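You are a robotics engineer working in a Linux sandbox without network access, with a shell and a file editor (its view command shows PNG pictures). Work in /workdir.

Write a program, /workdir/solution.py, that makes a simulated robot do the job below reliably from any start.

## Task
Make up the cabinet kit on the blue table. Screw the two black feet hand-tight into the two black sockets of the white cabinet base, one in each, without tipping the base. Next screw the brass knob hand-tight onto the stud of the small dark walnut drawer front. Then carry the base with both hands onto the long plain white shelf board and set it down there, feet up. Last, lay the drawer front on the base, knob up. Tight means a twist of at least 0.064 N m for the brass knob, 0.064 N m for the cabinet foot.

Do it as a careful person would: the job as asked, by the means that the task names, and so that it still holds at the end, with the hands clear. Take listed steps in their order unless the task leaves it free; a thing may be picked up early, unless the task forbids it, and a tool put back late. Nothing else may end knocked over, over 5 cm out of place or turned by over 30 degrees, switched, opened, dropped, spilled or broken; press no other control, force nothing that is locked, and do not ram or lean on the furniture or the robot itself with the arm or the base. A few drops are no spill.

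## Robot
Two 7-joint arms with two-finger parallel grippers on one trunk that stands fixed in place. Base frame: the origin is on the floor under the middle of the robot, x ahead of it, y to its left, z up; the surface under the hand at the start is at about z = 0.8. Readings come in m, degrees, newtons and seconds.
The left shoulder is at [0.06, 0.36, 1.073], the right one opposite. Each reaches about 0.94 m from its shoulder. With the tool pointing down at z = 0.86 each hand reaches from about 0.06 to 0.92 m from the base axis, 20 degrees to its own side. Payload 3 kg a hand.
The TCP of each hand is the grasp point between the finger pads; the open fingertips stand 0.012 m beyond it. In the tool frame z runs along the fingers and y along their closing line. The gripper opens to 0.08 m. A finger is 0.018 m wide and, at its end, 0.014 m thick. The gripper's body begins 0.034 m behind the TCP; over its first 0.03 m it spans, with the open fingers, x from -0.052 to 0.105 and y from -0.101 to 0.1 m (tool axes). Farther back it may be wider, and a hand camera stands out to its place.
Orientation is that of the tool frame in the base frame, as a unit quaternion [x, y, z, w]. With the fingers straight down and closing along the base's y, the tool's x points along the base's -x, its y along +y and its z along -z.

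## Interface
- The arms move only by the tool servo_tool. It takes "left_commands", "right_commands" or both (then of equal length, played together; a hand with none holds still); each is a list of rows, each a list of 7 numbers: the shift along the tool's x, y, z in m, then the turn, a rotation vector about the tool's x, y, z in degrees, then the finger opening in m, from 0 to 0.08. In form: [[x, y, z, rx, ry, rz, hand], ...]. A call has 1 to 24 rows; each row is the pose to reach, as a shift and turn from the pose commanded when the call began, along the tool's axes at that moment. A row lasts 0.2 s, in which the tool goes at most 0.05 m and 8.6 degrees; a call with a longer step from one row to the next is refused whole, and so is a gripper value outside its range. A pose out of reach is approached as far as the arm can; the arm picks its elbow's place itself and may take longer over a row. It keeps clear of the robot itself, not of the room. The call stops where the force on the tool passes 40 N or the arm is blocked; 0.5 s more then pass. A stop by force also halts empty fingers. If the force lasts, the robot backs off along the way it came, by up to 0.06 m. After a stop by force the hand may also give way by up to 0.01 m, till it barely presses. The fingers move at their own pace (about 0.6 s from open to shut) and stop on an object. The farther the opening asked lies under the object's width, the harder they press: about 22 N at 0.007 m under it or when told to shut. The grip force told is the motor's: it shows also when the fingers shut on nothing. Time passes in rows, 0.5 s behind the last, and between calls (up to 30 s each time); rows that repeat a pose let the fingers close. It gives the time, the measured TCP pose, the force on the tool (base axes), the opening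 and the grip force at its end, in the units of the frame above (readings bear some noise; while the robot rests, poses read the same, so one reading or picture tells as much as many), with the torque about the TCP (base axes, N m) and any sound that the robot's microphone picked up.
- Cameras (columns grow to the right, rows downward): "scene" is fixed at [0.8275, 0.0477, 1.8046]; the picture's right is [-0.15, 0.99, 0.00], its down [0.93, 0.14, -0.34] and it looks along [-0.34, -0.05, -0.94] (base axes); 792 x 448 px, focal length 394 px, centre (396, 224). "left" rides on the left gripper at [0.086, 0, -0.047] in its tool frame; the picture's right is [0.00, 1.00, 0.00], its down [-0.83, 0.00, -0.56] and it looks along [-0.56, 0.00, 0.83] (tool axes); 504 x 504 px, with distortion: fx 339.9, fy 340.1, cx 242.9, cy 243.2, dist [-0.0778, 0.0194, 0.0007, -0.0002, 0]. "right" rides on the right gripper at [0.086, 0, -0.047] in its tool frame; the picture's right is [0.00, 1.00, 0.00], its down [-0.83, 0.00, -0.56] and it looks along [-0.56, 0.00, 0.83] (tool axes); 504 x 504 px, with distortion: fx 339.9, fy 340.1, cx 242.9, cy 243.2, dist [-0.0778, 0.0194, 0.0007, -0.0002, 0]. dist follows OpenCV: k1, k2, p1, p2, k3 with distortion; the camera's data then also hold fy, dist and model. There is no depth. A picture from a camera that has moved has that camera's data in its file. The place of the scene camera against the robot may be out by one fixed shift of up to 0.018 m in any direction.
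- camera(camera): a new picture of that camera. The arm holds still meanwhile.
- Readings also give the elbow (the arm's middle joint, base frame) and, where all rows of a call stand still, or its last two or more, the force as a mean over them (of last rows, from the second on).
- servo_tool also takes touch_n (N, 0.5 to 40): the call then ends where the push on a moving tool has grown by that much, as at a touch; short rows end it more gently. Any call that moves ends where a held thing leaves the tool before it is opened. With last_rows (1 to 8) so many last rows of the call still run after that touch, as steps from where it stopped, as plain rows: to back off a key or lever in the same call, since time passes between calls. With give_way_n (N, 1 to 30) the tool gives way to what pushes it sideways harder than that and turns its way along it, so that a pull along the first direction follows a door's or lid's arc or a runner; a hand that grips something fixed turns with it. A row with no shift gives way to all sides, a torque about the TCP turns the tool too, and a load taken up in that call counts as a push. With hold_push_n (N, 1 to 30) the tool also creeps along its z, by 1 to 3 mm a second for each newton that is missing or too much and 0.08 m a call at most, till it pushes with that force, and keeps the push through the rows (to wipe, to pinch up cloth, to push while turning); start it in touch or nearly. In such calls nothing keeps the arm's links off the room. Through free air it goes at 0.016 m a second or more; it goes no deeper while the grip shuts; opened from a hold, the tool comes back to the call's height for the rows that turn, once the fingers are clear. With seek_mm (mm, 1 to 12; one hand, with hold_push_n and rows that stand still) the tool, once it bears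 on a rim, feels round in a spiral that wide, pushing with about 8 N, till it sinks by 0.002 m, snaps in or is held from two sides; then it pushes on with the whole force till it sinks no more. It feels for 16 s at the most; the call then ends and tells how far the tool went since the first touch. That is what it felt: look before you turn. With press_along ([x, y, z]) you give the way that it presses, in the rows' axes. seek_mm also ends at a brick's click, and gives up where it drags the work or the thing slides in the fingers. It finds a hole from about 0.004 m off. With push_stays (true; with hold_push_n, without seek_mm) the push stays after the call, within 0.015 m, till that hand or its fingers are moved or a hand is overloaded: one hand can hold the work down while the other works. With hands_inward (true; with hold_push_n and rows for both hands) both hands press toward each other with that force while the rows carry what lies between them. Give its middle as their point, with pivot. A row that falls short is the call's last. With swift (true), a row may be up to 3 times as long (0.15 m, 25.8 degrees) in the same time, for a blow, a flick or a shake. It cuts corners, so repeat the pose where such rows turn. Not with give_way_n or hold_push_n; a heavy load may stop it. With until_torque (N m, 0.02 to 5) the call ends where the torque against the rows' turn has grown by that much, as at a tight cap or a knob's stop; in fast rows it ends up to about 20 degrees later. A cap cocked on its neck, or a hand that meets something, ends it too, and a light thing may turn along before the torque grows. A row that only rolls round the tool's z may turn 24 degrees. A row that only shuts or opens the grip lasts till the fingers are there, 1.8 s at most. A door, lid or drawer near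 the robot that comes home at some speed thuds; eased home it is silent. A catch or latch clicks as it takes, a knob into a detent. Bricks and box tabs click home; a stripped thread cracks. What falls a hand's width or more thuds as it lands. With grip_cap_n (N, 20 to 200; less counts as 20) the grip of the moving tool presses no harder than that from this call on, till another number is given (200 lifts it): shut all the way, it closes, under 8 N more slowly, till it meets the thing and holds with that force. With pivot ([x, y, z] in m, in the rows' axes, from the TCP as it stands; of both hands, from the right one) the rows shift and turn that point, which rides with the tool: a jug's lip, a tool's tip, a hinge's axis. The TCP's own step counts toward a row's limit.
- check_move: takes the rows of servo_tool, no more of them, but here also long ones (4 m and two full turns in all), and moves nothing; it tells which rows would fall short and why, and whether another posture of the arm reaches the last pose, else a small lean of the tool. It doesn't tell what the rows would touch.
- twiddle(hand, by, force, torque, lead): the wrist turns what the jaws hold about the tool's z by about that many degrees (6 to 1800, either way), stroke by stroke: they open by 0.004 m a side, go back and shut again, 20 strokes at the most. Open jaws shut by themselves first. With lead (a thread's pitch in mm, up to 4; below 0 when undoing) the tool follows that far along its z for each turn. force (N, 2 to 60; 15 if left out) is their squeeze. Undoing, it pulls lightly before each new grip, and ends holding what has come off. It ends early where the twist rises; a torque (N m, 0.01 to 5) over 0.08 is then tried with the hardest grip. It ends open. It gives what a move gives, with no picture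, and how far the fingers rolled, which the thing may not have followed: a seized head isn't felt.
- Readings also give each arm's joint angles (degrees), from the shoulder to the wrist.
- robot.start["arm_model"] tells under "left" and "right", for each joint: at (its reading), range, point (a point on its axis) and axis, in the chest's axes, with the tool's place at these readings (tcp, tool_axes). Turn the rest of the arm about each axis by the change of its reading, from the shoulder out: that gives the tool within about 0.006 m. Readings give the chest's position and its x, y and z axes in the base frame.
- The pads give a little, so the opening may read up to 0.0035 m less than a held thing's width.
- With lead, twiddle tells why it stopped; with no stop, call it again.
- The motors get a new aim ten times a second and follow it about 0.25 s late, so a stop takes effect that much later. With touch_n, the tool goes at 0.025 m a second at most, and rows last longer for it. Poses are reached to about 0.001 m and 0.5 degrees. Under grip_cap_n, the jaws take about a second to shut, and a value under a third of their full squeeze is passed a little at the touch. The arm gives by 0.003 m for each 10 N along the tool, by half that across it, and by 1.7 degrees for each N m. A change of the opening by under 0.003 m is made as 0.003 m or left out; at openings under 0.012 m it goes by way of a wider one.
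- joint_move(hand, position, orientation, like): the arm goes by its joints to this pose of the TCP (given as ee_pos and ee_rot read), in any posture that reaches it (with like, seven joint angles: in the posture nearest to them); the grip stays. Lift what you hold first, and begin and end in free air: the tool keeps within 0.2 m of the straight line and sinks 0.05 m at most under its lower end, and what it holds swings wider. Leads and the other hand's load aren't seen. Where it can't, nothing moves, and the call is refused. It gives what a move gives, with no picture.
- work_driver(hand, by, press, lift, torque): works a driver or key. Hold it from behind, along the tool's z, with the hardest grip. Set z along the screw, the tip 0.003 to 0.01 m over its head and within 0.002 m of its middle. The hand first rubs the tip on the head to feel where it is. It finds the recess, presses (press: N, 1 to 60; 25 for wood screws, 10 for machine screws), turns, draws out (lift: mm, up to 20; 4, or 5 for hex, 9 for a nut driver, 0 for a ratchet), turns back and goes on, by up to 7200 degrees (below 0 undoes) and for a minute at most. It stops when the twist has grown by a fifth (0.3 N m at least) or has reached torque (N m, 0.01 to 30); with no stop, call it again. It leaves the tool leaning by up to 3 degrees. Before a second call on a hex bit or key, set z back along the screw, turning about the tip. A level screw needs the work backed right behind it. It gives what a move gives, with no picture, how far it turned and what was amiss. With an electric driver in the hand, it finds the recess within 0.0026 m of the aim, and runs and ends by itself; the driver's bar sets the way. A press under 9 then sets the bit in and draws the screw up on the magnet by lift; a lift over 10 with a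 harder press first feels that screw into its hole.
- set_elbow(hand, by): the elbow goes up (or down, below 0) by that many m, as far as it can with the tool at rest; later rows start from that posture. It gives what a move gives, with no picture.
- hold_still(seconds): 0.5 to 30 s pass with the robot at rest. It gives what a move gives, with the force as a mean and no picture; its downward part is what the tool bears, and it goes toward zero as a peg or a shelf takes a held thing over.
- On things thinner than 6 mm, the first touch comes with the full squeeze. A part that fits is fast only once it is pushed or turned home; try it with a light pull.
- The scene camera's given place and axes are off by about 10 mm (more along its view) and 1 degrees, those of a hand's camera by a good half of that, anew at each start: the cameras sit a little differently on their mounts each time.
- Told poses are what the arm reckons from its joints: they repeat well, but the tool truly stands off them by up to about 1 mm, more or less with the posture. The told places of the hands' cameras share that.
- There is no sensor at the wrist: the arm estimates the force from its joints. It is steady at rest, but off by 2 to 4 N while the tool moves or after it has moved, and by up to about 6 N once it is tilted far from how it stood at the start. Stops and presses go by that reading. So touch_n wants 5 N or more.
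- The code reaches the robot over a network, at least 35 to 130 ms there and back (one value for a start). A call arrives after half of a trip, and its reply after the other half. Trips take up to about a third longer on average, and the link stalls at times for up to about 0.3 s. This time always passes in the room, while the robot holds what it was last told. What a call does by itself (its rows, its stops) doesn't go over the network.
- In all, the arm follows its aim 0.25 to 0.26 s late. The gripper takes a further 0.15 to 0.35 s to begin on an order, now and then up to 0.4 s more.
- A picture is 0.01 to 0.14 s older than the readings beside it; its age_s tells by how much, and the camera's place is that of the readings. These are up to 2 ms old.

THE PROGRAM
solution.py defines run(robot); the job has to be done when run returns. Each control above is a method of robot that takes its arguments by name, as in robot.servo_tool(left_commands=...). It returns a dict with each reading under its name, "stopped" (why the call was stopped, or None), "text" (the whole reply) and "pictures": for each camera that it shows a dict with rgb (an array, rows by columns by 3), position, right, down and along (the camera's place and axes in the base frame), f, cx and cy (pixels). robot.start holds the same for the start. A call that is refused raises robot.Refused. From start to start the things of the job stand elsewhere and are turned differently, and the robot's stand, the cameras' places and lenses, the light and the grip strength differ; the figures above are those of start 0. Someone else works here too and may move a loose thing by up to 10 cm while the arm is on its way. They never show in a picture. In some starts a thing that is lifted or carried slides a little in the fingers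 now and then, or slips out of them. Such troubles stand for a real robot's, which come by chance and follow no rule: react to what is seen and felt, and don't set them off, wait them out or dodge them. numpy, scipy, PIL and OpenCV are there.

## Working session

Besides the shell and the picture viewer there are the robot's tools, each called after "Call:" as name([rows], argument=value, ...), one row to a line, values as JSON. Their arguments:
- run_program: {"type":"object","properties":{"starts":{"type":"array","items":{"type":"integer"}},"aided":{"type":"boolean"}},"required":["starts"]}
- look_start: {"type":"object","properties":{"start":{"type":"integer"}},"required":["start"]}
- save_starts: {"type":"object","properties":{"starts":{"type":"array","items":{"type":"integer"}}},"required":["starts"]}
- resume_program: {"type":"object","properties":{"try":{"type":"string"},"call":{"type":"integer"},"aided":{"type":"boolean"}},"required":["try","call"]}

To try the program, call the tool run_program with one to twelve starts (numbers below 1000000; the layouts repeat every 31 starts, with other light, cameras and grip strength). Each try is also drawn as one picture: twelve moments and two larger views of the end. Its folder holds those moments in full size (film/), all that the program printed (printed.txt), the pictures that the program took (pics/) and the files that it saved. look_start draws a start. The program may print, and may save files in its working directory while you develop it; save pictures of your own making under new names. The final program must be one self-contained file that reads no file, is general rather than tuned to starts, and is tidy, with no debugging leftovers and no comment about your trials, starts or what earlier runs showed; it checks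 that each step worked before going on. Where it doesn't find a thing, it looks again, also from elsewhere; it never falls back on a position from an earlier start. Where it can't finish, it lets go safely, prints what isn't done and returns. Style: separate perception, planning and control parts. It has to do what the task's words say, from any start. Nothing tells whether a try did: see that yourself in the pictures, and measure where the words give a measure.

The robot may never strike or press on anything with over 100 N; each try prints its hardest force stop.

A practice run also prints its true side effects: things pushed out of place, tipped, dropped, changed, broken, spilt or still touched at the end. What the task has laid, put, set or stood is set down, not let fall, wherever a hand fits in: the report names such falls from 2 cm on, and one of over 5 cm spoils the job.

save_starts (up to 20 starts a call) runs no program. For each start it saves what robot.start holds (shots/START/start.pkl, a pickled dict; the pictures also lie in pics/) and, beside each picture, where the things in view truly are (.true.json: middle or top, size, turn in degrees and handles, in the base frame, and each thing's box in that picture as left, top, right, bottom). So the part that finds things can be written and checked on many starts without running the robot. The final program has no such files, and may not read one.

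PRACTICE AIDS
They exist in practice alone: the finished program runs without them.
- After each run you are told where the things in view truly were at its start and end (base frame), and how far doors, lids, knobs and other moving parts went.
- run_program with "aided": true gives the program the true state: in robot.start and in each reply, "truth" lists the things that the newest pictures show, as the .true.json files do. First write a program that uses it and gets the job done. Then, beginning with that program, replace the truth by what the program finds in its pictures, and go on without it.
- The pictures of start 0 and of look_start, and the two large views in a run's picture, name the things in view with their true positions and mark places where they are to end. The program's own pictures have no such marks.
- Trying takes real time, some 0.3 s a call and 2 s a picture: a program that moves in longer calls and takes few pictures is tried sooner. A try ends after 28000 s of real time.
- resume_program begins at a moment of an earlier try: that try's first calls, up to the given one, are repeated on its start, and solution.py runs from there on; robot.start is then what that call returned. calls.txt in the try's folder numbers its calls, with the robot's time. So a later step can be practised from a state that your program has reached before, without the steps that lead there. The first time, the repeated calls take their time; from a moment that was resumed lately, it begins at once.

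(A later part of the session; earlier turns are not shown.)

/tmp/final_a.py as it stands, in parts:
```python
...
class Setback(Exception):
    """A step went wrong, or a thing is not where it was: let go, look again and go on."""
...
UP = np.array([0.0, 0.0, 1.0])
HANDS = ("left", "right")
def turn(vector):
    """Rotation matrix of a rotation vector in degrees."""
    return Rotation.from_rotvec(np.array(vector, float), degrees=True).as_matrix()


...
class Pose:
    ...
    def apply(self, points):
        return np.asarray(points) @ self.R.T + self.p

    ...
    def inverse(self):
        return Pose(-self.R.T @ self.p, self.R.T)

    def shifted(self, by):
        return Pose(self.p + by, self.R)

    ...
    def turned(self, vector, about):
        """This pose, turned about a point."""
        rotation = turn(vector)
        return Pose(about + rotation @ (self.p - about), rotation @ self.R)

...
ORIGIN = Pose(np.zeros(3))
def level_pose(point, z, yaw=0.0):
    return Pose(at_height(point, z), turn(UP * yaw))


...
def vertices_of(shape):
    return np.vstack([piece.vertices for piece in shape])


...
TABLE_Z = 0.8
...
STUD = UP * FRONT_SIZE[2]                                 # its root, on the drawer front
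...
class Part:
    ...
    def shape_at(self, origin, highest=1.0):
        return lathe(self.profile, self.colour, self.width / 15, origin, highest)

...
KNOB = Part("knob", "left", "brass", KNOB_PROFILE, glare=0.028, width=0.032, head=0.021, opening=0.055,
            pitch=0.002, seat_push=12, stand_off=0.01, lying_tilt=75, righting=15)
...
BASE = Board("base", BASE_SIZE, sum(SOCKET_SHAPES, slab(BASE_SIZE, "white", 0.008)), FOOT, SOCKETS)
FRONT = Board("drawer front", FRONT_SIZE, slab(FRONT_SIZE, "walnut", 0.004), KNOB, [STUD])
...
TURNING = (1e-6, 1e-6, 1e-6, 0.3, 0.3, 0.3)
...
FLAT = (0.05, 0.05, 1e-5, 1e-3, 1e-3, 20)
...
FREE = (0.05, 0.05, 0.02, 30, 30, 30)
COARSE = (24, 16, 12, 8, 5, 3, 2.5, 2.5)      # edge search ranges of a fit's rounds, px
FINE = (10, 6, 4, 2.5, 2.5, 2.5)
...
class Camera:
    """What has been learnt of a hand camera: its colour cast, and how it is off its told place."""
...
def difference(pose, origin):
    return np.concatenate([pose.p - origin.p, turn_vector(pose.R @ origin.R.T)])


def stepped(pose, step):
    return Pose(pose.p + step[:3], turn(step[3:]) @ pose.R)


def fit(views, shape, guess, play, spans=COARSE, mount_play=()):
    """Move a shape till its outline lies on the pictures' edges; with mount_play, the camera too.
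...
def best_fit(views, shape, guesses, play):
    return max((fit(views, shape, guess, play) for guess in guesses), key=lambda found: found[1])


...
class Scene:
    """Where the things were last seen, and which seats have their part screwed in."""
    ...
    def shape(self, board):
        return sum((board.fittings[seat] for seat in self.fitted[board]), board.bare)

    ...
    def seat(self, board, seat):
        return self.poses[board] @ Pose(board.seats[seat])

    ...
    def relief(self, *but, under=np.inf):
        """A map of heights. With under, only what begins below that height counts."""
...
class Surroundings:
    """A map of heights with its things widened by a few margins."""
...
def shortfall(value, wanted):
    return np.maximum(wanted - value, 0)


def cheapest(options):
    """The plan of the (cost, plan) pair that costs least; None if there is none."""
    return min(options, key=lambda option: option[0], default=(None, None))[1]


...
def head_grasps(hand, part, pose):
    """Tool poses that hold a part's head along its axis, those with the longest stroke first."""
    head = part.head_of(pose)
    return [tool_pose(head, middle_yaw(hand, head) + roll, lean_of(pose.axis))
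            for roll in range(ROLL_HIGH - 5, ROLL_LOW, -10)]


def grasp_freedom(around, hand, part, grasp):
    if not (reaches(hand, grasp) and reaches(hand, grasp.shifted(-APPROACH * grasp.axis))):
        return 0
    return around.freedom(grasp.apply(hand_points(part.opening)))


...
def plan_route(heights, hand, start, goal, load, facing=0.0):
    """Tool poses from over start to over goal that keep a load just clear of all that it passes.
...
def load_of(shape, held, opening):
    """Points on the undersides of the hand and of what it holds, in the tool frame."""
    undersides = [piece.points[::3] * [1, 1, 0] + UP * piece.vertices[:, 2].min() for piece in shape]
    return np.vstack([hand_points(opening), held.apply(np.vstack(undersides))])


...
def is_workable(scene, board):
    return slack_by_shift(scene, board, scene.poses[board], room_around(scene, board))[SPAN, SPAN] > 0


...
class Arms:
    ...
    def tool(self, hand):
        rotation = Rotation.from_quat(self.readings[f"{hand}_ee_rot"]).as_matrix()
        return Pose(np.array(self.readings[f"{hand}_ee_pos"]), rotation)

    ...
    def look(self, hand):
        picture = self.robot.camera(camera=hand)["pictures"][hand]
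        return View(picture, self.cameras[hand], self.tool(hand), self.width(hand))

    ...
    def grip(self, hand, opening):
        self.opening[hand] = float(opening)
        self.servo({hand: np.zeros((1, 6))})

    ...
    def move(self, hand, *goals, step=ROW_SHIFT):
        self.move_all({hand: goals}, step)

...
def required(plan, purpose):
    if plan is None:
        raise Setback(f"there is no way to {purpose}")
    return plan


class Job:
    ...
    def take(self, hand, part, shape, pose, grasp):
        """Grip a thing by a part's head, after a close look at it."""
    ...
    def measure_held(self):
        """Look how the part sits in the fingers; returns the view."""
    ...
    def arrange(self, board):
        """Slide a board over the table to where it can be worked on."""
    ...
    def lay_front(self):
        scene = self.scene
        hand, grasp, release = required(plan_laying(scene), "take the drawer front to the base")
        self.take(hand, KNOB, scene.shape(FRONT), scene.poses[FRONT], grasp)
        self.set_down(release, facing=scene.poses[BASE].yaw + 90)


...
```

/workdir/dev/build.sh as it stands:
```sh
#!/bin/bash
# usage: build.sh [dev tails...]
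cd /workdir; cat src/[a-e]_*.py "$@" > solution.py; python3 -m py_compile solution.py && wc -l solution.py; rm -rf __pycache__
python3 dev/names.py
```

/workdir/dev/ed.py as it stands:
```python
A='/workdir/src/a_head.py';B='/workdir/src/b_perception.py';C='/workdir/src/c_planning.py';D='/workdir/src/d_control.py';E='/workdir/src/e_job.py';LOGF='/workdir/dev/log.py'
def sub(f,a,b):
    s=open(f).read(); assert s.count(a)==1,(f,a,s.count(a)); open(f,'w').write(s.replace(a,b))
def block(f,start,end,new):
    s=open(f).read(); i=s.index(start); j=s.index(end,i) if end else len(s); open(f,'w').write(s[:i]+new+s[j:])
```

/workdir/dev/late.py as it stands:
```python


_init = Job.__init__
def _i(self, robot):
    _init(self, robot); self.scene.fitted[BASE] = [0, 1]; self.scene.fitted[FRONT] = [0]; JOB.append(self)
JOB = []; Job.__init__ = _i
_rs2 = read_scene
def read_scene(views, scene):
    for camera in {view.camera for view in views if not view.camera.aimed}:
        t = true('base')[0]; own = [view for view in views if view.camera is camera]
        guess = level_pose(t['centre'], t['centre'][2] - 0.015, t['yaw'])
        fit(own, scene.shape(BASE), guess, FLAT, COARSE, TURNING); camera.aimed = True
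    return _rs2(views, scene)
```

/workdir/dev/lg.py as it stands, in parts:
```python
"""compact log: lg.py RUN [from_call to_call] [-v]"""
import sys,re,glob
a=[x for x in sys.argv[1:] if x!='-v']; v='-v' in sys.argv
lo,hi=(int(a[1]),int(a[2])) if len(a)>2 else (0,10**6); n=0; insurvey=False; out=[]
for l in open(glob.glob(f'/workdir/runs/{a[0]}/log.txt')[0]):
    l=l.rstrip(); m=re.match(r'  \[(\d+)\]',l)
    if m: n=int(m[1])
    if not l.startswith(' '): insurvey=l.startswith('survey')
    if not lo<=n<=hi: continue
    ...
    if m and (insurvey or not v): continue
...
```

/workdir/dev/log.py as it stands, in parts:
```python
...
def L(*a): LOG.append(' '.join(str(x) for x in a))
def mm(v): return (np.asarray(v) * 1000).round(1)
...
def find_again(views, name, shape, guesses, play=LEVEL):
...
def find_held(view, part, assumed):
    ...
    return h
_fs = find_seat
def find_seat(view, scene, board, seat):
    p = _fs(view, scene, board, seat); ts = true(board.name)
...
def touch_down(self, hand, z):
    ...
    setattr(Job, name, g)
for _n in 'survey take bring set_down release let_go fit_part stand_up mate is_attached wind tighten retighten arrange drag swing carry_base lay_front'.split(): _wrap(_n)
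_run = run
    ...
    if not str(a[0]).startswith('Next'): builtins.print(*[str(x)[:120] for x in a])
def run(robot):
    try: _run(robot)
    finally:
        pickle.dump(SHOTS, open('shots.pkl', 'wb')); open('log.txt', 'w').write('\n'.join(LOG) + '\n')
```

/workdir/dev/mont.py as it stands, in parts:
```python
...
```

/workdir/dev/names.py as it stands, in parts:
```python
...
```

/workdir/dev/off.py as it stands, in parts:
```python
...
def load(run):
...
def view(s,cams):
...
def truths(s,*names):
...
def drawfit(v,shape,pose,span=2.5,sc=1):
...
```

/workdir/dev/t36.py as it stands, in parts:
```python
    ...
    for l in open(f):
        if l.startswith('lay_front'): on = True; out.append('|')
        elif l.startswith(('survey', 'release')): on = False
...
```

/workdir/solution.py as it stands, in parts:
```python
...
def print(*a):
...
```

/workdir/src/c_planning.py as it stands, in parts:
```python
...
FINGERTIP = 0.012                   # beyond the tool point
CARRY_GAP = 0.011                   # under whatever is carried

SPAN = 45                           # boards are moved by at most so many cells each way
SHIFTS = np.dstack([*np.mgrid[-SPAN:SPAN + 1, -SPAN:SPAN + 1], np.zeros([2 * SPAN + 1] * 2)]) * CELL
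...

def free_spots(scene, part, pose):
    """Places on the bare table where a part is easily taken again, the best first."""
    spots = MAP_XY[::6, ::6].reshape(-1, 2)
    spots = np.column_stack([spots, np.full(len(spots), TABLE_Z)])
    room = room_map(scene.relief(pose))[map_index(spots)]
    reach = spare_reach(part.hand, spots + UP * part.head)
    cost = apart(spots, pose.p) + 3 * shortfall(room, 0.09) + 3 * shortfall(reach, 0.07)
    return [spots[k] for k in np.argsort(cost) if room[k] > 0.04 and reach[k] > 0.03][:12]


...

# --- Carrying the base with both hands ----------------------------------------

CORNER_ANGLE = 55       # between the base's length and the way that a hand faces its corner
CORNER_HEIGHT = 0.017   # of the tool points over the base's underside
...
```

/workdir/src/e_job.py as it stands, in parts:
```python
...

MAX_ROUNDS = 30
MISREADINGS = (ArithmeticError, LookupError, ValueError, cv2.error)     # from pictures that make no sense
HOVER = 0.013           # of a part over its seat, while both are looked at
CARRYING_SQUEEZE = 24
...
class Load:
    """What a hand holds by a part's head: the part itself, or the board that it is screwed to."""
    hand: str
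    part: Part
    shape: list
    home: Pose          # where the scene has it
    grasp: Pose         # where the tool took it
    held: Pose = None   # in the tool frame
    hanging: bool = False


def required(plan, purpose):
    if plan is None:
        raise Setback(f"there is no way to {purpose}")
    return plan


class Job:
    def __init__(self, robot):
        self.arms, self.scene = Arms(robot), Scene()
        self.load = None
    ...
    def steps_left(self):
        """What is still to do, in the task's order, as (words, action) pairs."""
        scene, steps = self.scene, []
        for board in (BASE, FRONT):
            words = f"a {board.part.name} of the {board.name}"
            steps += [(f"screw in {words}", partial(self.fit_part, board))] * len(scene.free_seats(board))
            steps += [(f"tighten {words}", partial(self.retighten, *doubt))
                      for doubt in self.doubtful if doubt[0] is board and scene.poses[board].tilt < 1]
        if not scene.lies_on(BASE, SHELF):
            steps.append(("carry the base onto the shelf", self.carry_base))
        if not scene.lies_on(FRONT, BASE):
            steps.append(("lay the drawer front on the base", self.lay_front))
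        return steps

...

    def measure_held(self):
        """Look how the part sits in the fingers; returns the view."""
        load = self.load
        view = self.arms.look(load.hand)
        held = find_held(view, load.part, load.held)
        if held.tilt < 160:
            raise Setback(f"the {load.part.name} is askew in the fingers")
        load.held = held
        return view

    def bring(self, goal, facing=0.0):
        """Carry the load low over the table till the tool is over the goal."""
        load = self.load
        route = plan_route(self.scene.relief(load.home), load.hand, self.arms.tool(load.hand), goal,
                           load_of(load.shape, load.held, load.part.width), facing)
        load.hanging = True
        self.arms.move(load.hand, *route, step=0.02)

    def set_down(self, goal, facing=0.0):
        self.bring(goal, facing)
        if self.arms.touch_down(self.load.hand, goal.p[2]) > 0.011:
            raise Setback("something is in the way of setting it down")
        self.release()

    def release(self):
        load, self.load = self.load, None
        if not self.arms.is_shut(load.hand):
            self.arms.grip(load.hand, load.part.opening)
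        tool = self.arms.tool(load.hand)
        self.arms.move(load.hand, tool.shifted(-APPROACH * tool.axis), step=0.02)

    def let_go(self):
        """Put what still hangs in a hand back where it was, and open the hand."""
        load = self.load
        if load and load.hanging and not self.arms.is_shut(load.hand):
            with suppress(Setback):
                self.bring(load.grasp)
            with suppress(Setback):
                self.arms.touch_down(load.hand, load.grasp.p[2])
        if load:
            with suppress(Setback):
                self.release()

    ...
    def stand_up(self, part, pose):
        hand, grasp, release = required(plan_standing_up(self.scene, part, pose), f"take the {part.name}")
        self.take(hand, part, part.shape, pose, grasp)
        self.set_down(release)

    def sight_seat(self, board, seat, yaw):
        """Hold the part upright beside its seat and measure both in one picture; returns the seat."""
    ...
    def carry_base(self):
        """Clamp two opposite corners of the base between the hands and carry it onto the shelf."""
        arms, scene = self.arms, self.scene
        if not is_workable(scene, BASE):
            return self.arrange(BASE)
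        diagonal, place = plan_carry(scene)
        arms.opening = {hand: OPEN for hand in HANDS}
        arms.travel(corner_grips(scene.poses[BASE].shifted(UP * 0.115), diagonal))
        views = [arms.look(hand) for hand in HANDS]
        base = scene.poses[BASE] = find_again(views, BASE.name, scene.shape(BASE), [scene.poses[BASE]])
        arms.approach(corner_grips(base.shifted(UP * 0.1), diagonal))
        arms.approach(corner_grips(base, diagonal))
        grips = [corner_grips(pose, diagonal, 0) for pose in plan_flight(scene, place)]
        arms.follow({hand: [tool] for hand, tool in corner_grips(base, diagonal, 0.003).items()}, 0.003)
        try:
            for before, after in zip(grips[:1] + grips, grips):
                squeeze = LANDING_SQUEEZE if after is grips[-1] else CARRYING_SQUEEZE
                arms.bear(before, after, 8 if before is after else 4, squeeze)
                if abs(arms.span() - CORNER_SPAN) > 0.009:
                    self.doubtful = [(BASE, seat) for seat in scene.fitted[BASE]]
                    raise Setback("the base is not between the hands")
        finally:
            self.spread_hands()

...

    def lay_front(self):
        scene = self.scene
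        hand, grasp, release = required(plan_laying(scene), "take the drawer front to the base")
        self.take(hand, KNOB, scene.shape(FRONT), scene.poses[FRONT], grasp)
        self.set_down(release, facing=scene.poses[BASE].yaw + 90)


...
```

```bash
cd /workdir && cp /tmp/final_a.py solution.py && cat > dev/t37.py <<'EOF'
exec(open('/workdir/dev/off.py').read())
run='049_start9002'
S=load(run); c={h:Camera() for h in HANDS}; V=[view(s,c) for s in S[:6]]; sc=Scene(); sc.fitted[BASE]=[0,1]; sc.fitted[FRONT]=[0]
for h in HANDS: fit([v for v in V if v.camera is c[h]],sc.shape(BASE),level_pose([0.4,-0.05],0.816,-89),FLAT,COARSE,TURNING)
ims=[]
for l in open(f'/workdir/runs/{run}/log.txt'):
    if not l.startswith('CASE'): continue
    w=l.split(); n=int(w[-7]); held=stepped(ORIGIN,np.array(w[-6:],float)); print(l[:40])
    for k in range(n,n+6):
        v=view(S[k],c); shape=FRONT.bare+KNOB.shape_at(STUD,KNOB.glare); t0=time.time()
        p0,s0=fit([v],shape,v.tool@held,FREE,FINE)
        gs=[v.tool@held.turned((0,sw,0),np.zeros(3)).shifted(np.array([x,0,sl])) for x,sl,sw in product((0,-0.009,0.009),(0.007,),(0,-15,15))]
        p,s=best_fit([v],shape,gs,FREE); tr=truths(S[k],'front')
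        print(k,'stay',round(s0,2),(difference(v.tool.inverse()@p0,held)*[1e3,1e3,1e3,1,1,1]).round(1),'| best',round(s,2),(difference(v.tool.inverse()@p,held)*[1e3,1e3,1e3,1,1,1]).round(1),'tilt %.1f'%p.tilt,*( (((p.apply(UP*0.009)-tr[0][1])*1e3).round(1),tr[0][3]) if tr else ()),'%.1fs'%(time.time()-t0))
        if k in (n,n+3,n+5): ims.append(drawfit(v,shape,p))
cv2.imwrite('/workdir/dev/m.png',cv2.resize(np.vstack([np.hstack(ims[i::3]) for i in range(3)]),None,fx=.62,fy=.62,interpolation=cv2.INTER_AREA))
EOF
python3 dev/t37.py
```

```text
CASE (0, 0, 0) 0 7 -2.220446049250313e-1
7 stay 0.94 [0.8 0.2 0.9 0.1 0.3 0. ] | best 0.92 [ 0.9  0.2  0.8  0.1  0.4 -0.1] tilt 0.7 [-0.6 -0.4  0.2] 0 0.1s
8 stay 0.94 [ 0.5  0.3  1.1  0.1  0.5 -0. ] | best 0.94 [ 0.5  0.3  1.1  0.1  0.5 -0. ] tilt 0.3 [-0.1 -0.8 -0.3] 0 0.1s
9 stay 0.91 [0.4 0.4 0.9 0.1 0.2 0.1] | best 0.91 [0.4 0.4 0.9 0.1 0.2 0.1] tilt 0.2 [-1.  -0.2 -0.8] 0 0.1s
10 stay 0.94 [ 0.8  0.2  1.1  0.1  0.4 -0.2] | best 0.94 [ 0.8  0.2  1.1  0.1  0.4 -0.2] tilt 0.6 [-1.1 -0.5 -0.4] 0 0.1s
11 stay 0.96 [ 0.4 -0.   1.2 -0.1  0.4 -0.1] | best 0.96 [ 0.4 -0.   1.2 -0.1  0.4 -0.1] tilt 0.5 [-0.3 -0.5 -0.4] 0 0.1s
12 stay 0.98 [ 0.8 -0.   1.1  0.2  0.4 -0.1] | best 0.98 [ 0.8 -0.   1.1  0.2  0.4 -0.1] tilt 0.4 [-1.  -0.7 -0.6] 0 0.1s
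CASE (0.009, 0, -0.009) 0 14 1.110223024
14 stay 0.97 [-9.5 -0.   9.1 -0.  -0.   0.1] | best 0.97 [-9.5 -0.   9.1 -0.  -0.   0.1] tilt 0.2 [-0.4 -1.4  0.2] 0 0.1s
15 stay 1.0 [-9.6  0.2  9.5  0.1 -0.1  0.2] | best 1.0 [-9.6  0.2  9.5  0.1 -0.1  0.2] tilt 0.5 [-0.1 -1.  -0.8] 1 0.1s
16 stay 0.77 [-8.6  0.1  8.3  0.   0.   0.3] | best 0.98 [-9.5  0.1  9.2  0.1  0.   0.2] tilt 0.3 [-0.7 -0.9 -0.1] 1 0.1s
17 stay 0.94 [-9.5 -0.3  9.   0.1 -0.   0.1] | best 0.94 [-9.5 -0.3  9.   0.1 -0.   0.1] tilt 0.3 [-0.5 -0.4 -0.1] 1 0.1s
18 stay 0.98 [-9.4 -0.3  9.1  0.1  0.1  0.1] | best 0.98 [-9.4 -0.3  9.1  0.1  0.1  0.2] tilt 0.1 [-0.8 -0.8 -0.4] 0 0.1s
19 stay 0.97 [-10.3  -0.1   8.8   0.2  -0.1   0.2] | best 0.97 [-10.3  -0.1   8.8   0.2  -0.1   0.2] tilt 0.1 [-0.7 -1.   0.2] 0 0.1s
CASE (-0.004, 0, -0.004) 15 21 0.0 0.0 0
21 stay 1.0 [ -7.8  -0.4   4.    0.1 -14.4   0. ] | best 1.0 [ -7.8  -0.4   4.    0.1 -14.4   0. ] tilt 14.3 [-0.6 -0.7 -0.1] 15 0.1s
22 stay 0.97 [ -7.7  -0.1   3.6  -0.  -14.5   0.1] | best 0.97 [ -7.7  -0.1   3.6  -0.  -14.5   0.1] tilt 14.3 [-0.5 -1.3 -0.6] 15 0.1s
23 stay 0.98 [ -7.4   0.    4.   -0.  -14.5  -0. ] | best 0.98 [ -7.4   0.    4.   -0.  -14.5  -0. ] tilt 14.7 [-0.6 -0.8 -1. ] 15 0.1s
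24 stay 0.98 [ -7.4  -0.3   3.7   0.1 -14.4  -0. ] | best 0.98 [ -7.4  -0.2   3.8  -0.1 -14.2  -0.3] tilt 14.0 [-0.9 -0.8 -0.9] 15 0.1s
25 stay 0.98 [ -7.4  -0.2   3.7   0.  -14.5   0. ] | best 0.98 [ -7.4  -0.2   3.7   0.  -14.5   0. ] tilt 14.2 [-0.7 -0.1 -0.5] 15 0.1s
26 stay 0.98 [ -7.6   0.1   4.1   0.1 -14.5  -0. ] | best 0.98 [ -7.6   0.1   4.1   0.1 -14.5  -0. ] tilt 14.8 [-1.1 -1.  -0.8] 15 0.1s
CASE (0.004, 0, -0.006) -15 28 -1.110223
28 stay 0.0 [-33.7   0.8  22.9   0.4 -19.1   1.7] | best 0.98 [ 8.3  0.1  5.5  0.2 15.3  0.1] tilt 15.3 [-0.2 -1.6  0.1] 15 0.1s
29 stay 0.0 [-34.5  -0.6  22.3   3.9 -21.8  11.2] | best 0.98 [ 8.6 -0.   5.3  0.2 15.2  0.2] tilt 15.1 [-0.6 -0.8 -0.1] 15 0.1s
30 stay 0.18 [-25.2  -1.1  20.2   5.7   5.9 -34.1] | best 0.96 [ 7.8  0.3  5.1  0.  15.  -0.4] tilt 15.3 [-0.6 -0.9 -0.2] 15 0.1s
31 stay 0.14 [-27.7   1.9  20.6  -3.3  -8.8  -1.4] | best 1.0 [ 8.8  0.1  5.  -0.1 15.1 -0.9] tilt 15.1 [-1.7 -1.4  0.5] 15 0.1s
32 stay 0.39 [-21.2   0.1  22.8   2.6  15.1   3.3] | best 0.96 [ 7.7 -0.2  5.5  0.1 15.1 -0.2] tilt 14.9 [-1.  -1.  -0.2] 15 0.1s
33 stay 0.51 [-22.5   0.4  23.    1.9  16.5   0. ] | best 0.94 [ 7.9 -0.1  5.5  0.1 15.1 -0.2] tilt 14.9 [-1.1 -0.7 -0.7] 15 0.1s
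```

View /workdir/dev/m.png

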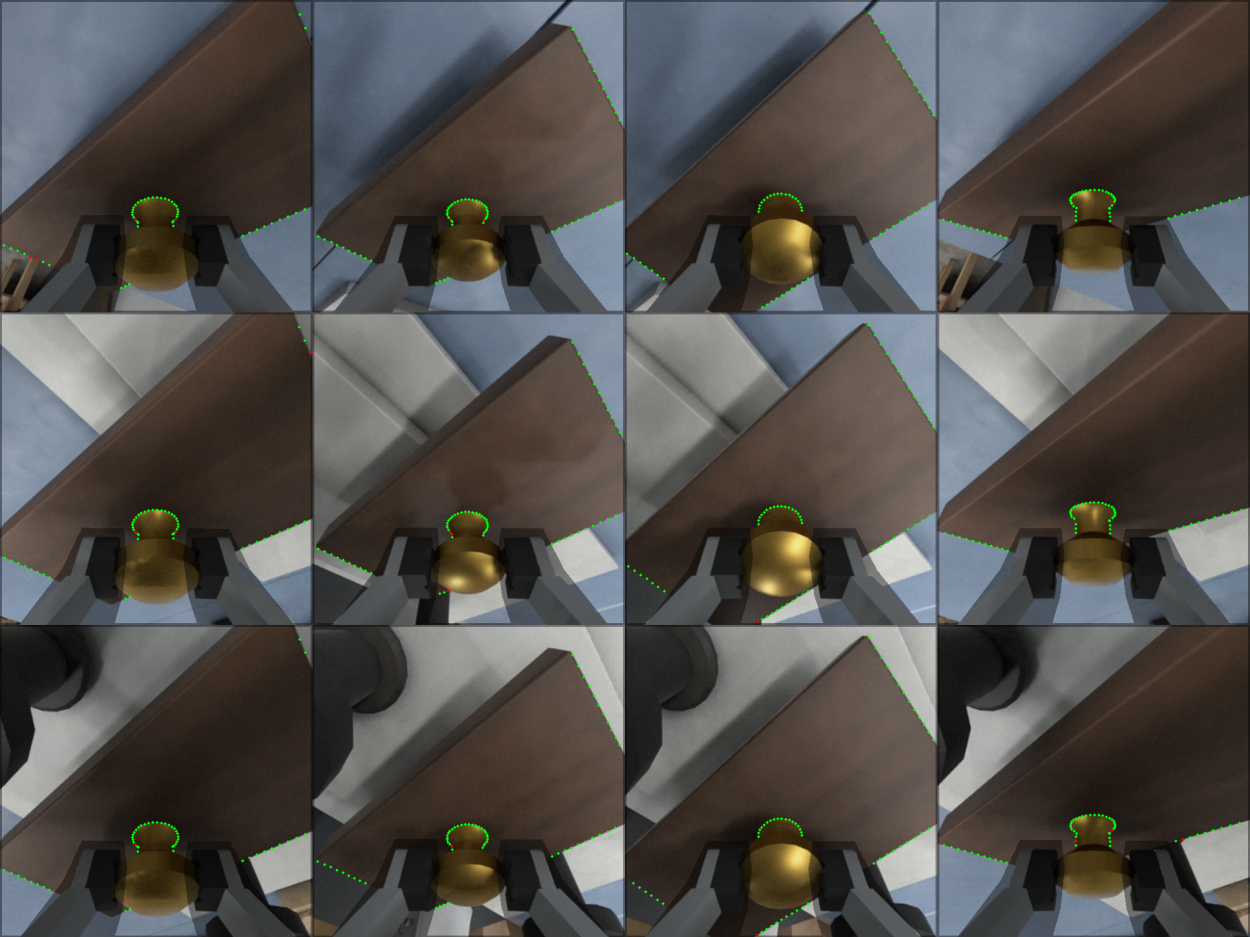

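```bash
cd /workdir && cat > dev/p11.py <<'EOF'
exec(open('/workdir/dev/ed.py').read())
open(B,'a').write('''

def find_hanging(view, shape, assumed):
    """The drawer front's pose in the tool frame, while it hangs by its knob."""
    guesses = [view.tool @ assumed.turned((0, swing, 0), np.zeros(3)).shifted((aside, 0, slide))
               for aside, slide, swing in product((0, -0.009, 0.009), (0, 0.008), (0, -15, 15))]
    return view.tool.inverse() @ find_again([view], FRONT.name, shape, guesses, FREE)
''')

sub(C,'''CARRY_GAP = 0.011                   # under whatever is carried
''','''CARRY_GAP = 0.011                   # under whatever is carried
FRONT_SAG = 0.005                   # so much more under the drawer front, whose ends may dip
''')
sub(C,'''def free_spots(scene, part, pose):
    """Places on the bare table where a part is easily taken again, the best first."""''',
'''def free_spots(scene, part, pose, radius=0.04):
    """Places with bare table all round where a part is easily taken again, the best first."""''')
sub(C,'''3 * shortfall(room, 0.09) + 3 * shortfall(reach, 0.07)
    return [spots[k] for k in np.argsort(cost) if room[k] > 0.04 and reach[k] > 0.03][:12]''',
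'''3 * shortfall(room, radius + 0.05) + 3 * shortfall(reach, 0.07)
    return [spots[k] for k in np.argsort(cost) if room[k] > radius and reach[k] > 0.03][:12]''')
sub(C,'''

# --- Carrying the base with both hands''','''

def plan_putting_aside(scene):
    """How to put the drawer front on the bare table: (hand, grasp, release)."""
    front, hand = scene.poses[FRONT], KNOB.hand
    around, options = Surroundings(scene.relief(front)), []
    grasps = head_grasps(hand, KNOB, scene.seat(FRONT, 0))
    for spot, grasp in product(free_spots(scene, KNOB, front, 0.11), grasps):
        release = level_pose(spot, TABLE_Z, front.yaw) @ front.inverse() @ grasp
        if freedom := min(grasp_freedom(around, hand, KNOB, tool) for tool in (grasp, release)):
            options.append((-freedom, (hand, grasp, release)))
    return cheapest(options)


# --- Carrying the base with both hands''')

sub(E,'''MAX_ROUNDS = 30
''','''MAX_ROUNDS, MAX_STAGES = 30, 40
''')
sub(E,'''HOVER = 0.013 ''','''STAGE = 4               # poses of a route between two looks at the load
HOVER = 0.013 ''')
sub(E,'''    hanging: bool = False

''','''    hanging: bool = False

    @property
    def is_front(self):
        return self.shape is not self.part.shape

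    def has_slid(self, earlier):
        """Whether it is held otherwise than it was earlier."""
        points = vertices_of(self.shape)
        return np.linalg.norm(self.held.apply(points) - earlier.apply(points), axis=1).max() > 0.004

''')
sub(E,'''the part itself, or the board that it is screwed to."""''','''the part itself, or the drawer front by its knob."""''')
block(E,'    def measure_held(self):','    def release(self):','''    def measure_held(self):
        """Look how the load sits in the fingers; returns the view."""
        load = self.load
        view = self.arms.look(load.hand)
        load.held = (find_hanging(view, load.shape, load.held) if load.is_front
                     else find_held(view, load.part, load.held))
        if load.held.tilt < 160:
            raise Setback(f"the {load.part.name} is askew in the fingers")
        return view

    def route_to(self, goal, facing=0.0):
        load = self.load
        points = load_of(load.shape, load.held.shifted(UP * FRONT_SAG * load.is_front), load.part.width)
        return plan_route(self.scene.relief(load.home), load.hand, self.arms.tool(load.hand), goal,
                          points, facing)

    def carry(self, route):
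        self.load.hanging = True
        self.arms.move(self.load.hand, *route, step=0.02)

    def bring(self, goal, facing=0.0):
        """Carry the load till the tool is over the goal, with a look at it after every stage.

        If it slides in the fingers, goal and route are made to allow for that; returns the goal.
        """
        load = self.load
        planned, route = load.held, self.route_to(goal, facing)
        for _ in range(MAX_STAGES):
            self.carry(route[:STAGE])
            self.measure_held()
            route = route[STAGE:]
            if load.has_slid(planned):
                goal = goal.shifted(-goal.R @ (load.held @ planned.inverse()).p)
                planned, route = load.held, self.route_to(goal, facing)
            if not route:
                return goal
        raise Setback(f"the {load.part.name} keeps sliding in the fingers")

    def set_down(self, goal):
        if self.arms.touch_down(self.load.hand, goal.p[2]) > 0.011:
            raise Setback("something is in the way of setting it down")
        self.release()

''')
sub(E,'''                self.bring(load.grasp)
''','''                self.carry(self.route_to(load.grasp))
''')
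sub(E,'''        self.take(hand, part, part.shape, pose, grasp)
        self.set_down(release)
''','''        self.take(hand, part, part.shape, pose, grasp)
        self.carry(self.route_to(release))
        self.set_down(release)
''')
sub(E,'''        if not is_workable(scene, BASE):
            return self.arrange(BASE)
        diagonal''','''        if scene.poses[FRONT].p[2] > TABLE_Z + 0.004:
            return self.move_front(plan_putting_aside)
        if not is_workable(scene, BASE):
            return self.arrange(BASE)
        diagonal''')
block(E,'    def lay_front(self):','\n\ndef run(robot)','''    def move_front(self, planner):
        scene = self.scene
        hand, grasp, release = required(planner(scene), "move the drawer front")
        self.take(hand, KNOB, scene.shape(FRONT), scene.poses[FRONT], grasp)
        self.set_down(self.bring(release, facing=scene.poses[BASE].yaw + 90))
''')
sub(E,'''self.lay_front))''','''partial(self.move_front, plan_laying)))''')
sub(LOGF,"carry_base lay_front'","carry_base move_front route_to'")
sub(LOGF,'''_fs = find_seat
''','''_fg = find_hanging
def find_hanging(view, shape, assumed):
    h = _fg(view, shape, assumed); L('    held', mm(h.p - assumed.p), 'tilt', round((view.tool @ h).tilt, 1), 'front'); return h
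_fs = find_seat
''')
EOF
python3 dev/p11.py && sed -i "s/'lay_front'/'lay_front','move_front'/" dev/st.py && sed -i "s/startswith('lay_front')/startswith(('lay_front','move_front'))/" dev/t36.py && cat > dev/slide.py <<'EOF'


_cf = Job.close_fingers; CASES = [((0.009, 0, -0.009), 0)]
def close_fingers(self, grasp, pose):
    if CASES and self.load.is_front:
        off, lean = CASES.pop(0)
        self.arms.move(self.load.hand, grasp @ Pose(np.array(off), turn((0, lean, 0))), step=0.004)
        self.arms.grip(self.load.hand, 0); self.load.held = grasp.inverse() @ pose
        self.arms.move(self.load.hand, self.arms.tool(self.load.hand).shifted(UP * 0.02), step=0.004)
    else: _cf(self, grasp, pose)
Job.close_fingers = close_fingers
EOF
dev/build.sh dev/log.py dev/late.py dev/slide.py
```

```text
2004 solution.py
undefined set() unused {'__init__', '__post_init__', '__matmul__'} long []
```

Call:
resume_program(try="042_start9002", call=181, aided=true)

```text
start 9002: the program ran to its end; ended at 434 s after 52 calls; force stops 0; side effects: none; picture: runs/050_start9002/film.png
truly, at the start (base frame, m): upturned cabinet base middle [0.739, -0.025, 0.815], turned 19.0 degrees; walnut drawer front middle [0.827, 0.215, 0.809], turned -174.0 degrees; white cabinet shelf middle [0.4, -0.05, 0.808], turned 90.0 degrees; brass knob middle [0.7, 0.15, 0.814], turned 90.0 degrees; meter power button middle [0.67, 0.365, 0.836], slid to -0.0 (shut 0.0, open 0.003); cabinet foot middle [0.68, -0.25, 0.839], turned 90.0 degrees; moisture meter middle [0.641, 0.365, 0.814], turned 90.0 degrees; nail batten middle [0.39, 0.37, 0.819], turned 92.0 degrees; cabinet foot middle [0.83, -0.25, 0.839], turned 90.0 degrees
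truly, at the end (base frame, m): upturned cabinet base middle [0.4, -0.05, 0.831], turned -89.0 degrees; walnut drawer front middle [0.401, -0.05, 0.843], turned -179.0 degrees; white cabinet shelf middle [0.4, -0.05, 0.808], turned 90.0 degrees; first nail middle [0.392, 0.31, 0.854], slid to 0.0 (shut 0.0, open 0.02); nail batten middle [0.39, 0.37, 0.819], turned 92.0 degrees; cordless driver middle [0.58, 0.537, 0.83], turned 90.0 degrees; meter power button middle [0.67, 0.365, 0.836], slid to -0.0 (shut 0.0, open 0.003); moisture meter middle [0.641, 0.365, 0.814], turned 90.0 degrees; cordless driver battery middle [0.688, 0.52, 0.83], turned 90.0 degrees; cabinet foot middle [0.402, -0.14, 0.885], turned -80.0 degrees; cabinet foot middle [0.399, 0.04, 0.885], turned 180.0 degrees; table fence middle [0.585, -0.761, 0.82], slid to 0.0 (shut 0.0, open 0.42)
truly, parts that move: meter power button slides from 0 (shut) to 3 (open) mm: -0 at the start, -0 to -0 on the way, -0 at the end; first nail slides from 0 (shut) to 20 (open) mm: 0 at the start, 0 to 0 on the way, 0 at the end; second nail slides from 0 (shut) to 20 (open) mm: 0 at the start, 0 to 0 on the way, 0 at the end; table fence slides from 0 (shut) to 420 (open) mm: 0 at the start, 0 to 0 on the way, 0 at the end
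The job is done.
```

```bash
cd /workdir && python3 dev/lg.py 050_start9002 | cut -c1-900; python3 dev/t36.py | tail -1; sed -i 's/CASES = .*/CASES = [((0.004, 0, -0.006), -15)]/' dev/slide.py; dev/build.sh dev/log.py dev/late.py dev/slide.py
```

```text
scene [] 5.7 s | shelf [0.3984 -0.0501] 90.2 | base [0.3993 -0.0503 0.816 ] 91.1 | drawer front [0.8023 0.2515] 173.8
<9>PRINT Next: lay the drawer front on the base. ;move_front ;take left knob ;again knob 0.9 dz -0.6 err [0.1 -0.4] 0.5 ;route_to 181.0621824418674 ;again front 0.85 dz -9.7 ;held [-9.4 -0.5 9.7] tilt 0.2 front ;route_to 181.0621824418674 ;again front 0.97 dz 0.6 ;held [0. 0.4 -0.6] tilt 0.3 front ;again front 0.97 dz -0.4 ;held [-0. 0.3 0.4] tilt 0.2 front ;again front 0.98 dz -0.2 ;held [-0.3 -0.4 0.2] front ;again front 0.97 dz -0.3 ;held [0.3 0.1 0.3] tilt 0.5 front ;again front 0.99 dz 0.2 ;held [0.2 -0.2 -0.2] tilt 0.4 front ;again front 0.98 dz 0.2 ;held [-0.5 0.3 -0.2] tilt 0.3 front ;again front 0.96 dz -0.1 ;held [0.5 0. 0.1] tilt 0.5 front ;again front 0.94 dz 0.4 ;held [-0.3 -0. -0.5] tilt 0.3 front ;again front 0.84 dz -0.8 ;held [0.1 -0.2 0.8] tilt 0.2 front ;again front 0.86 dz 0.5 ;held [-0.4 0.1 -0.5] tilt 0.3 front ;set_down ;touch -0.3
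scene [] 6.4 s | shelf [0.3982 -0.0504] 90.2 | base [0.3993 -0.0504 0.816 ] 91.0 | drawer front [0.3994 -0.0496 0.834 ] -179.0
<52>PRINT The job is done.
050_start9002 | 6r(-7,-5,-40) y173 t0 w30.5 4r(-7,-6,-39) y174 t1 w30.5 4r(-7,-5,-40) y175 t0 w30.5 4r(-7,-6,-40) y176 t1 w30.5 4r(-7,-6,-40) y177 t0 w30.5 5r(-6,-6,-39) y178 t1 w30.5 4r(-6,-5,-39) y179 t1 w30.5 5r(-6,-7,-39) y-180 t1 w30.5 4r(-5,-6,-40) y-179 t1 w30.5 4r(-6,-6,-39) y-179 t1 w30.5 4r(-5,-6,-39) y-179 t1 w30.5 2r(-5,-6,-39) y-179 t0 w30.5 14r(-5,-7,-39) y-179 t0 w30.5
2004 solution.py
undefined set() unused {'__matmul__', '__post_init__', '__init__'} long []
```

Call:
resume_program(try="042_start9002", call=181, aided=true)

```text
start 9002: the program ran to its end; ended at 437 s after 53 calls; force stops 0; side effects: none; picture: runs/051_start9002/film.png
truly, at the start (base frame, m): upturned cabinet base middle [0.739, -0.025, 0.815], turned 19.0 degrees; walnut drawer front middle [0.827, 0.215, 0.809], turned -174.0 degrees; white cabinet shelf middle [0.4, -0.05, 0.808], turned 90.0 degrees; brass knob middle [0.7, 0.15, 0.814], turned 90.0 degrees; meter power button middle [0.67, 0.365, 0.836], slid to -0.0 (shut 0.0, open 0.003); cabinet foot middle [0.68, -0.25, 0.839], turned 90.0 degrees; moisture meter middle [0.641, 0.365, 0.814], turned 90.0 degrees; nail batten middle [0.39, 0.37, 0.819], turned 92.0 degrees; cabinet foot middle [0.83, -0.25, 0.839], turned 90.0 degrees
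truly, at the end (base frame, m): upturned cabinet base middle [0.4, -0.05, 0.831], turned -89.0 degrees; walnut drawer front middle [0.397, -0.053, 0.843], turned -177.0 degrees; white cabinet shelf middle [0.4, -0.05, 0.808], turned 90.0 degrees; first nail middle [0.392, 0.31, 0.854], slid to 0.0 (shut 0.0, open 0.02); nail batten middle [0.39, 0.37, 0.819], turned 92.0 degrees; cordless driver middle [0.58, 0.537, 0.83], turned 90.0 degrees; meter power button middle [0.67, 0.365, 0.836], slid to -0.0 (shut 0.0, open 0.003); moisture meter middle [0.641, 0.365, 0.814], turned 90.0 degrees; cordless driver battery middle [0.688, 0.52, 0.83], turned 90.0 degrees; cabinet foot middle [0.402, -0.14, 0.885], turned -80.0 degrees; cabinet foot middle [0.399, 0.04, 0.885], turned 180.0 degrees; table fence middle [0.585, -0.761, 0.82], slid to 0.0 (shut 0.0, open 0.42)
truly, parts that move: meter power button slides from 0 (shut) to 3 (open) mm: -0 at the start, -0 to -0 on the way, -0 at the end; first nail slides from 0 (shut) to 20 (open) mm: 0 at the start, 0 to 0 on the way, 0 at the end; second nail slides from 0 (shut) to 20 (open) mm: 0 at the start, 0 to 0 on the way, 0 at the end; table fence slides from 0 (shut) to 420 (open) mm: 0 at the start, 0 to 0 on the way, 0 at the end
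The job is done.
```

```bash
cd /workdir && python3 dev/t36.py | tail -1; python3 dev/st.py 051; dev/build.sh dev/log.py dev/late.py
```

```text
051_start9002 | 6r(3,3,-35) y173 t0 w30.5 4r(2,3,-35) y174 t2 w30.5 4r(2,3,-35) y175 t3 w30.5 4r(1,1,-35) y176 t5 w30.5 4r(1,1,-36) y177 t7 w30.5 4r(-0,-1,-35) y178 t9 w30.5 4r(-0,-0,-36) y178 t9 w30.5 4r(-1,-1,-36) y179 t11 w30.5 4r(-1,-1,-36) y179 t10 w30.5 4r(-1,-2,-36) y179 t10 w30.5 4r(-2,-2,-36) y179 t11 w30.5 4r(-2,-3,-35) y180 t13 w30.5 3r(-3,-4,-35) y-180 t15 w30.5 21r(2,2,-37) y-177 t0 w30.5
051_start9002 MOVE_ held[3.0,0.3,9.0]/0.7 held[0.2,0.0,0.5]/1.5 held[0.8,-0.5,-1.4]/4.2 held[-1.0,0.3,1.0]/5.9 held[4.8,0.1,-4.1]/9.8 held[-4.9,-0.4,3.8]/7.9 held[2.5,0.3,-1.9]/9.9 held[1.8,0.0,-1.2]/10.6 held[0.4,-0.2,-0.7]/10.8 held[-4.1,0.1,3.7]/10.1 held[-0.3,-0.1,0.5]/11.6 held[1.3,0.4,-1.0]/13.3 t-3.0 | min front 0.6 like 0  
1993 solution.py
undefined set() unused {'__post_init__', '__matmul__', '__init__'} long []
```

Call:
resume_program(try="047_start5028", call=200, aided=true)

```text
start 5028: the program ran to its end; ended at 604 s after 115 calls; force stops 0; side effects: none; picture: runs/052_start5028/film.png
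truly, at the start (base frame, m): upturned cabinet base middle [0.744, -0.122, 0.815], turned 10.0 degrees; walnut drawer front middle [0.853, 0.175, 0.809], turned 53.0 degrees; white cabinet shelf middle [0.4, -0.1, 0.808], turned 90.0 degrees; meter power button middle [0.67, 0.315, 0.836], slid to -0.0 (shut 0.0, open 0.003); brass knob middle [0.7, 0.1, 0.814], turned 90.0 degrees; moisture meter middle [0.641, 0.315, 0.814], turned 90.0 degrees; cabinet foot middle [0.68, -0.3, 0.839], turned 90.0 degrees; cordless driver battery middle [0.688, 0.47, 0.83], turned 90.0 degrees; cordless driver middle [0.58, 0.487, 0.83], turned 90.0 degrees; nail batten middle [0.39, 0.32, 0.819], turned 92.0 degrees; cabinet foot middle [0.83, -0.3, 0.839], turned 90.0 degrees
truly, at the end (base frame, m): upturned cabinet base middle [0.354, -0.108, 0.831], turned 88.0 degrees; walnut drawer front middle [0.354, -0.108, 0.843], turned -2.0 degrees; white cabinet shelf middle [0.36, -0.115, 0.808], turned 94.0 degrees; driver direction slider middle [0.561, 0.466, 0.853], slid to 0.01 (shut 0.0, open 0.02); cordless driver middle [0.58, 0.487, 0.83], turned 90.0 degrees; driver trigger middle [0.57, 0.505, 0.83], slid to -0.0 (shut 0.0, open 0.008); first nail middle [0.392, 0.26, 0.854], slid to 0.0 (shut 0.0, open 0.02); nail batten middle [0.39, 0.32, 0.819], turned 92.0 degrees; driver chuck middle [0.525, 0.578, 0.83], turned to -0.0 degrees (shut 0.0, open 360.0); meter power button middle [0.67, 0.315, 0.836], slid to -0.0 (shut 0.0, open 0.003); moisture meter middle [0.641, 0.315, 0.814], turned 90.0 degrees; rubber mallet middle [0.305, 0.51, 0.829], turned -90.0 degrees; cordless driver battery middle [0.688, 0.47, 0.83], turned 90.0 degrees; cabinet foot middle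 [0.351, -0.198, 0.885], turned 3.0 degrees; brass knob middle [0.354, -0.108, 0.867], turned -109.0 degrees; tape cover middle [0.595, 0.74, 0.857], turned to -0.0 degrees (shut 0.0, open 100.0)
truly, parts that move: meter power button slides from 0 (shut) to 3 (open) mm: -0 at the start, -0 to -0 on the way, -0 at the end; third castor fork turns from 0 (shut) to 360 (open) degrees: 0 at the start, 0 to 0 on the way, 0 at the end; tape cover turns from 0 (shut) to 100 (open) degrees: -0 at the start, -0 to -0 on the way, -0 at the end; printer power button slides from 0 (shut) to 3 (open) mm: -0 at the start, -0 to -0 on the way, -0 at the end; second castor fork turns from 0 (shut) to 360 (open) degrees: 0 at the start, 0 to 0 on the way, 0 at the end; first nail slides from 0 (shut) to 20 (open) mm: 0 at the start, 0 to 0 on the way, 0 at the end; second nail slides from 0 (shut) to 20 (open) mm: 0 at the start, 0 to 0 on the way, 0 at the end; driver direction slider slides from 0 (shut) to 20 (open) mm: 10 at the start, 10 to 10 on the way, 10 at the end
Setback: stopped in row 4 (left hand): the held thing left the tool; the commanded pose is now the measured one
The foot is tight, at about 0.6 N m.
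The job is done.
```

```bash
cd /workdir && python3 dev/st.py 052; dev/build.sh dev/log.py
```

```text
052_start5028 CARRY MOVE_ held[0.1,0.4,2.8]/6.3 <19 Setback: stopped in row 4 (left hand): the held thing left the tool; the commanded pose is now > CARRY MOVE_ t0.2 CARRY SWING -1 7! MOVE_ t-0.1 | min foot 0.59 base 0.62 like 0  
1980 solution.py
undefined set() unused {'__matmul__', '__init__', '__post_init__'} long []
```

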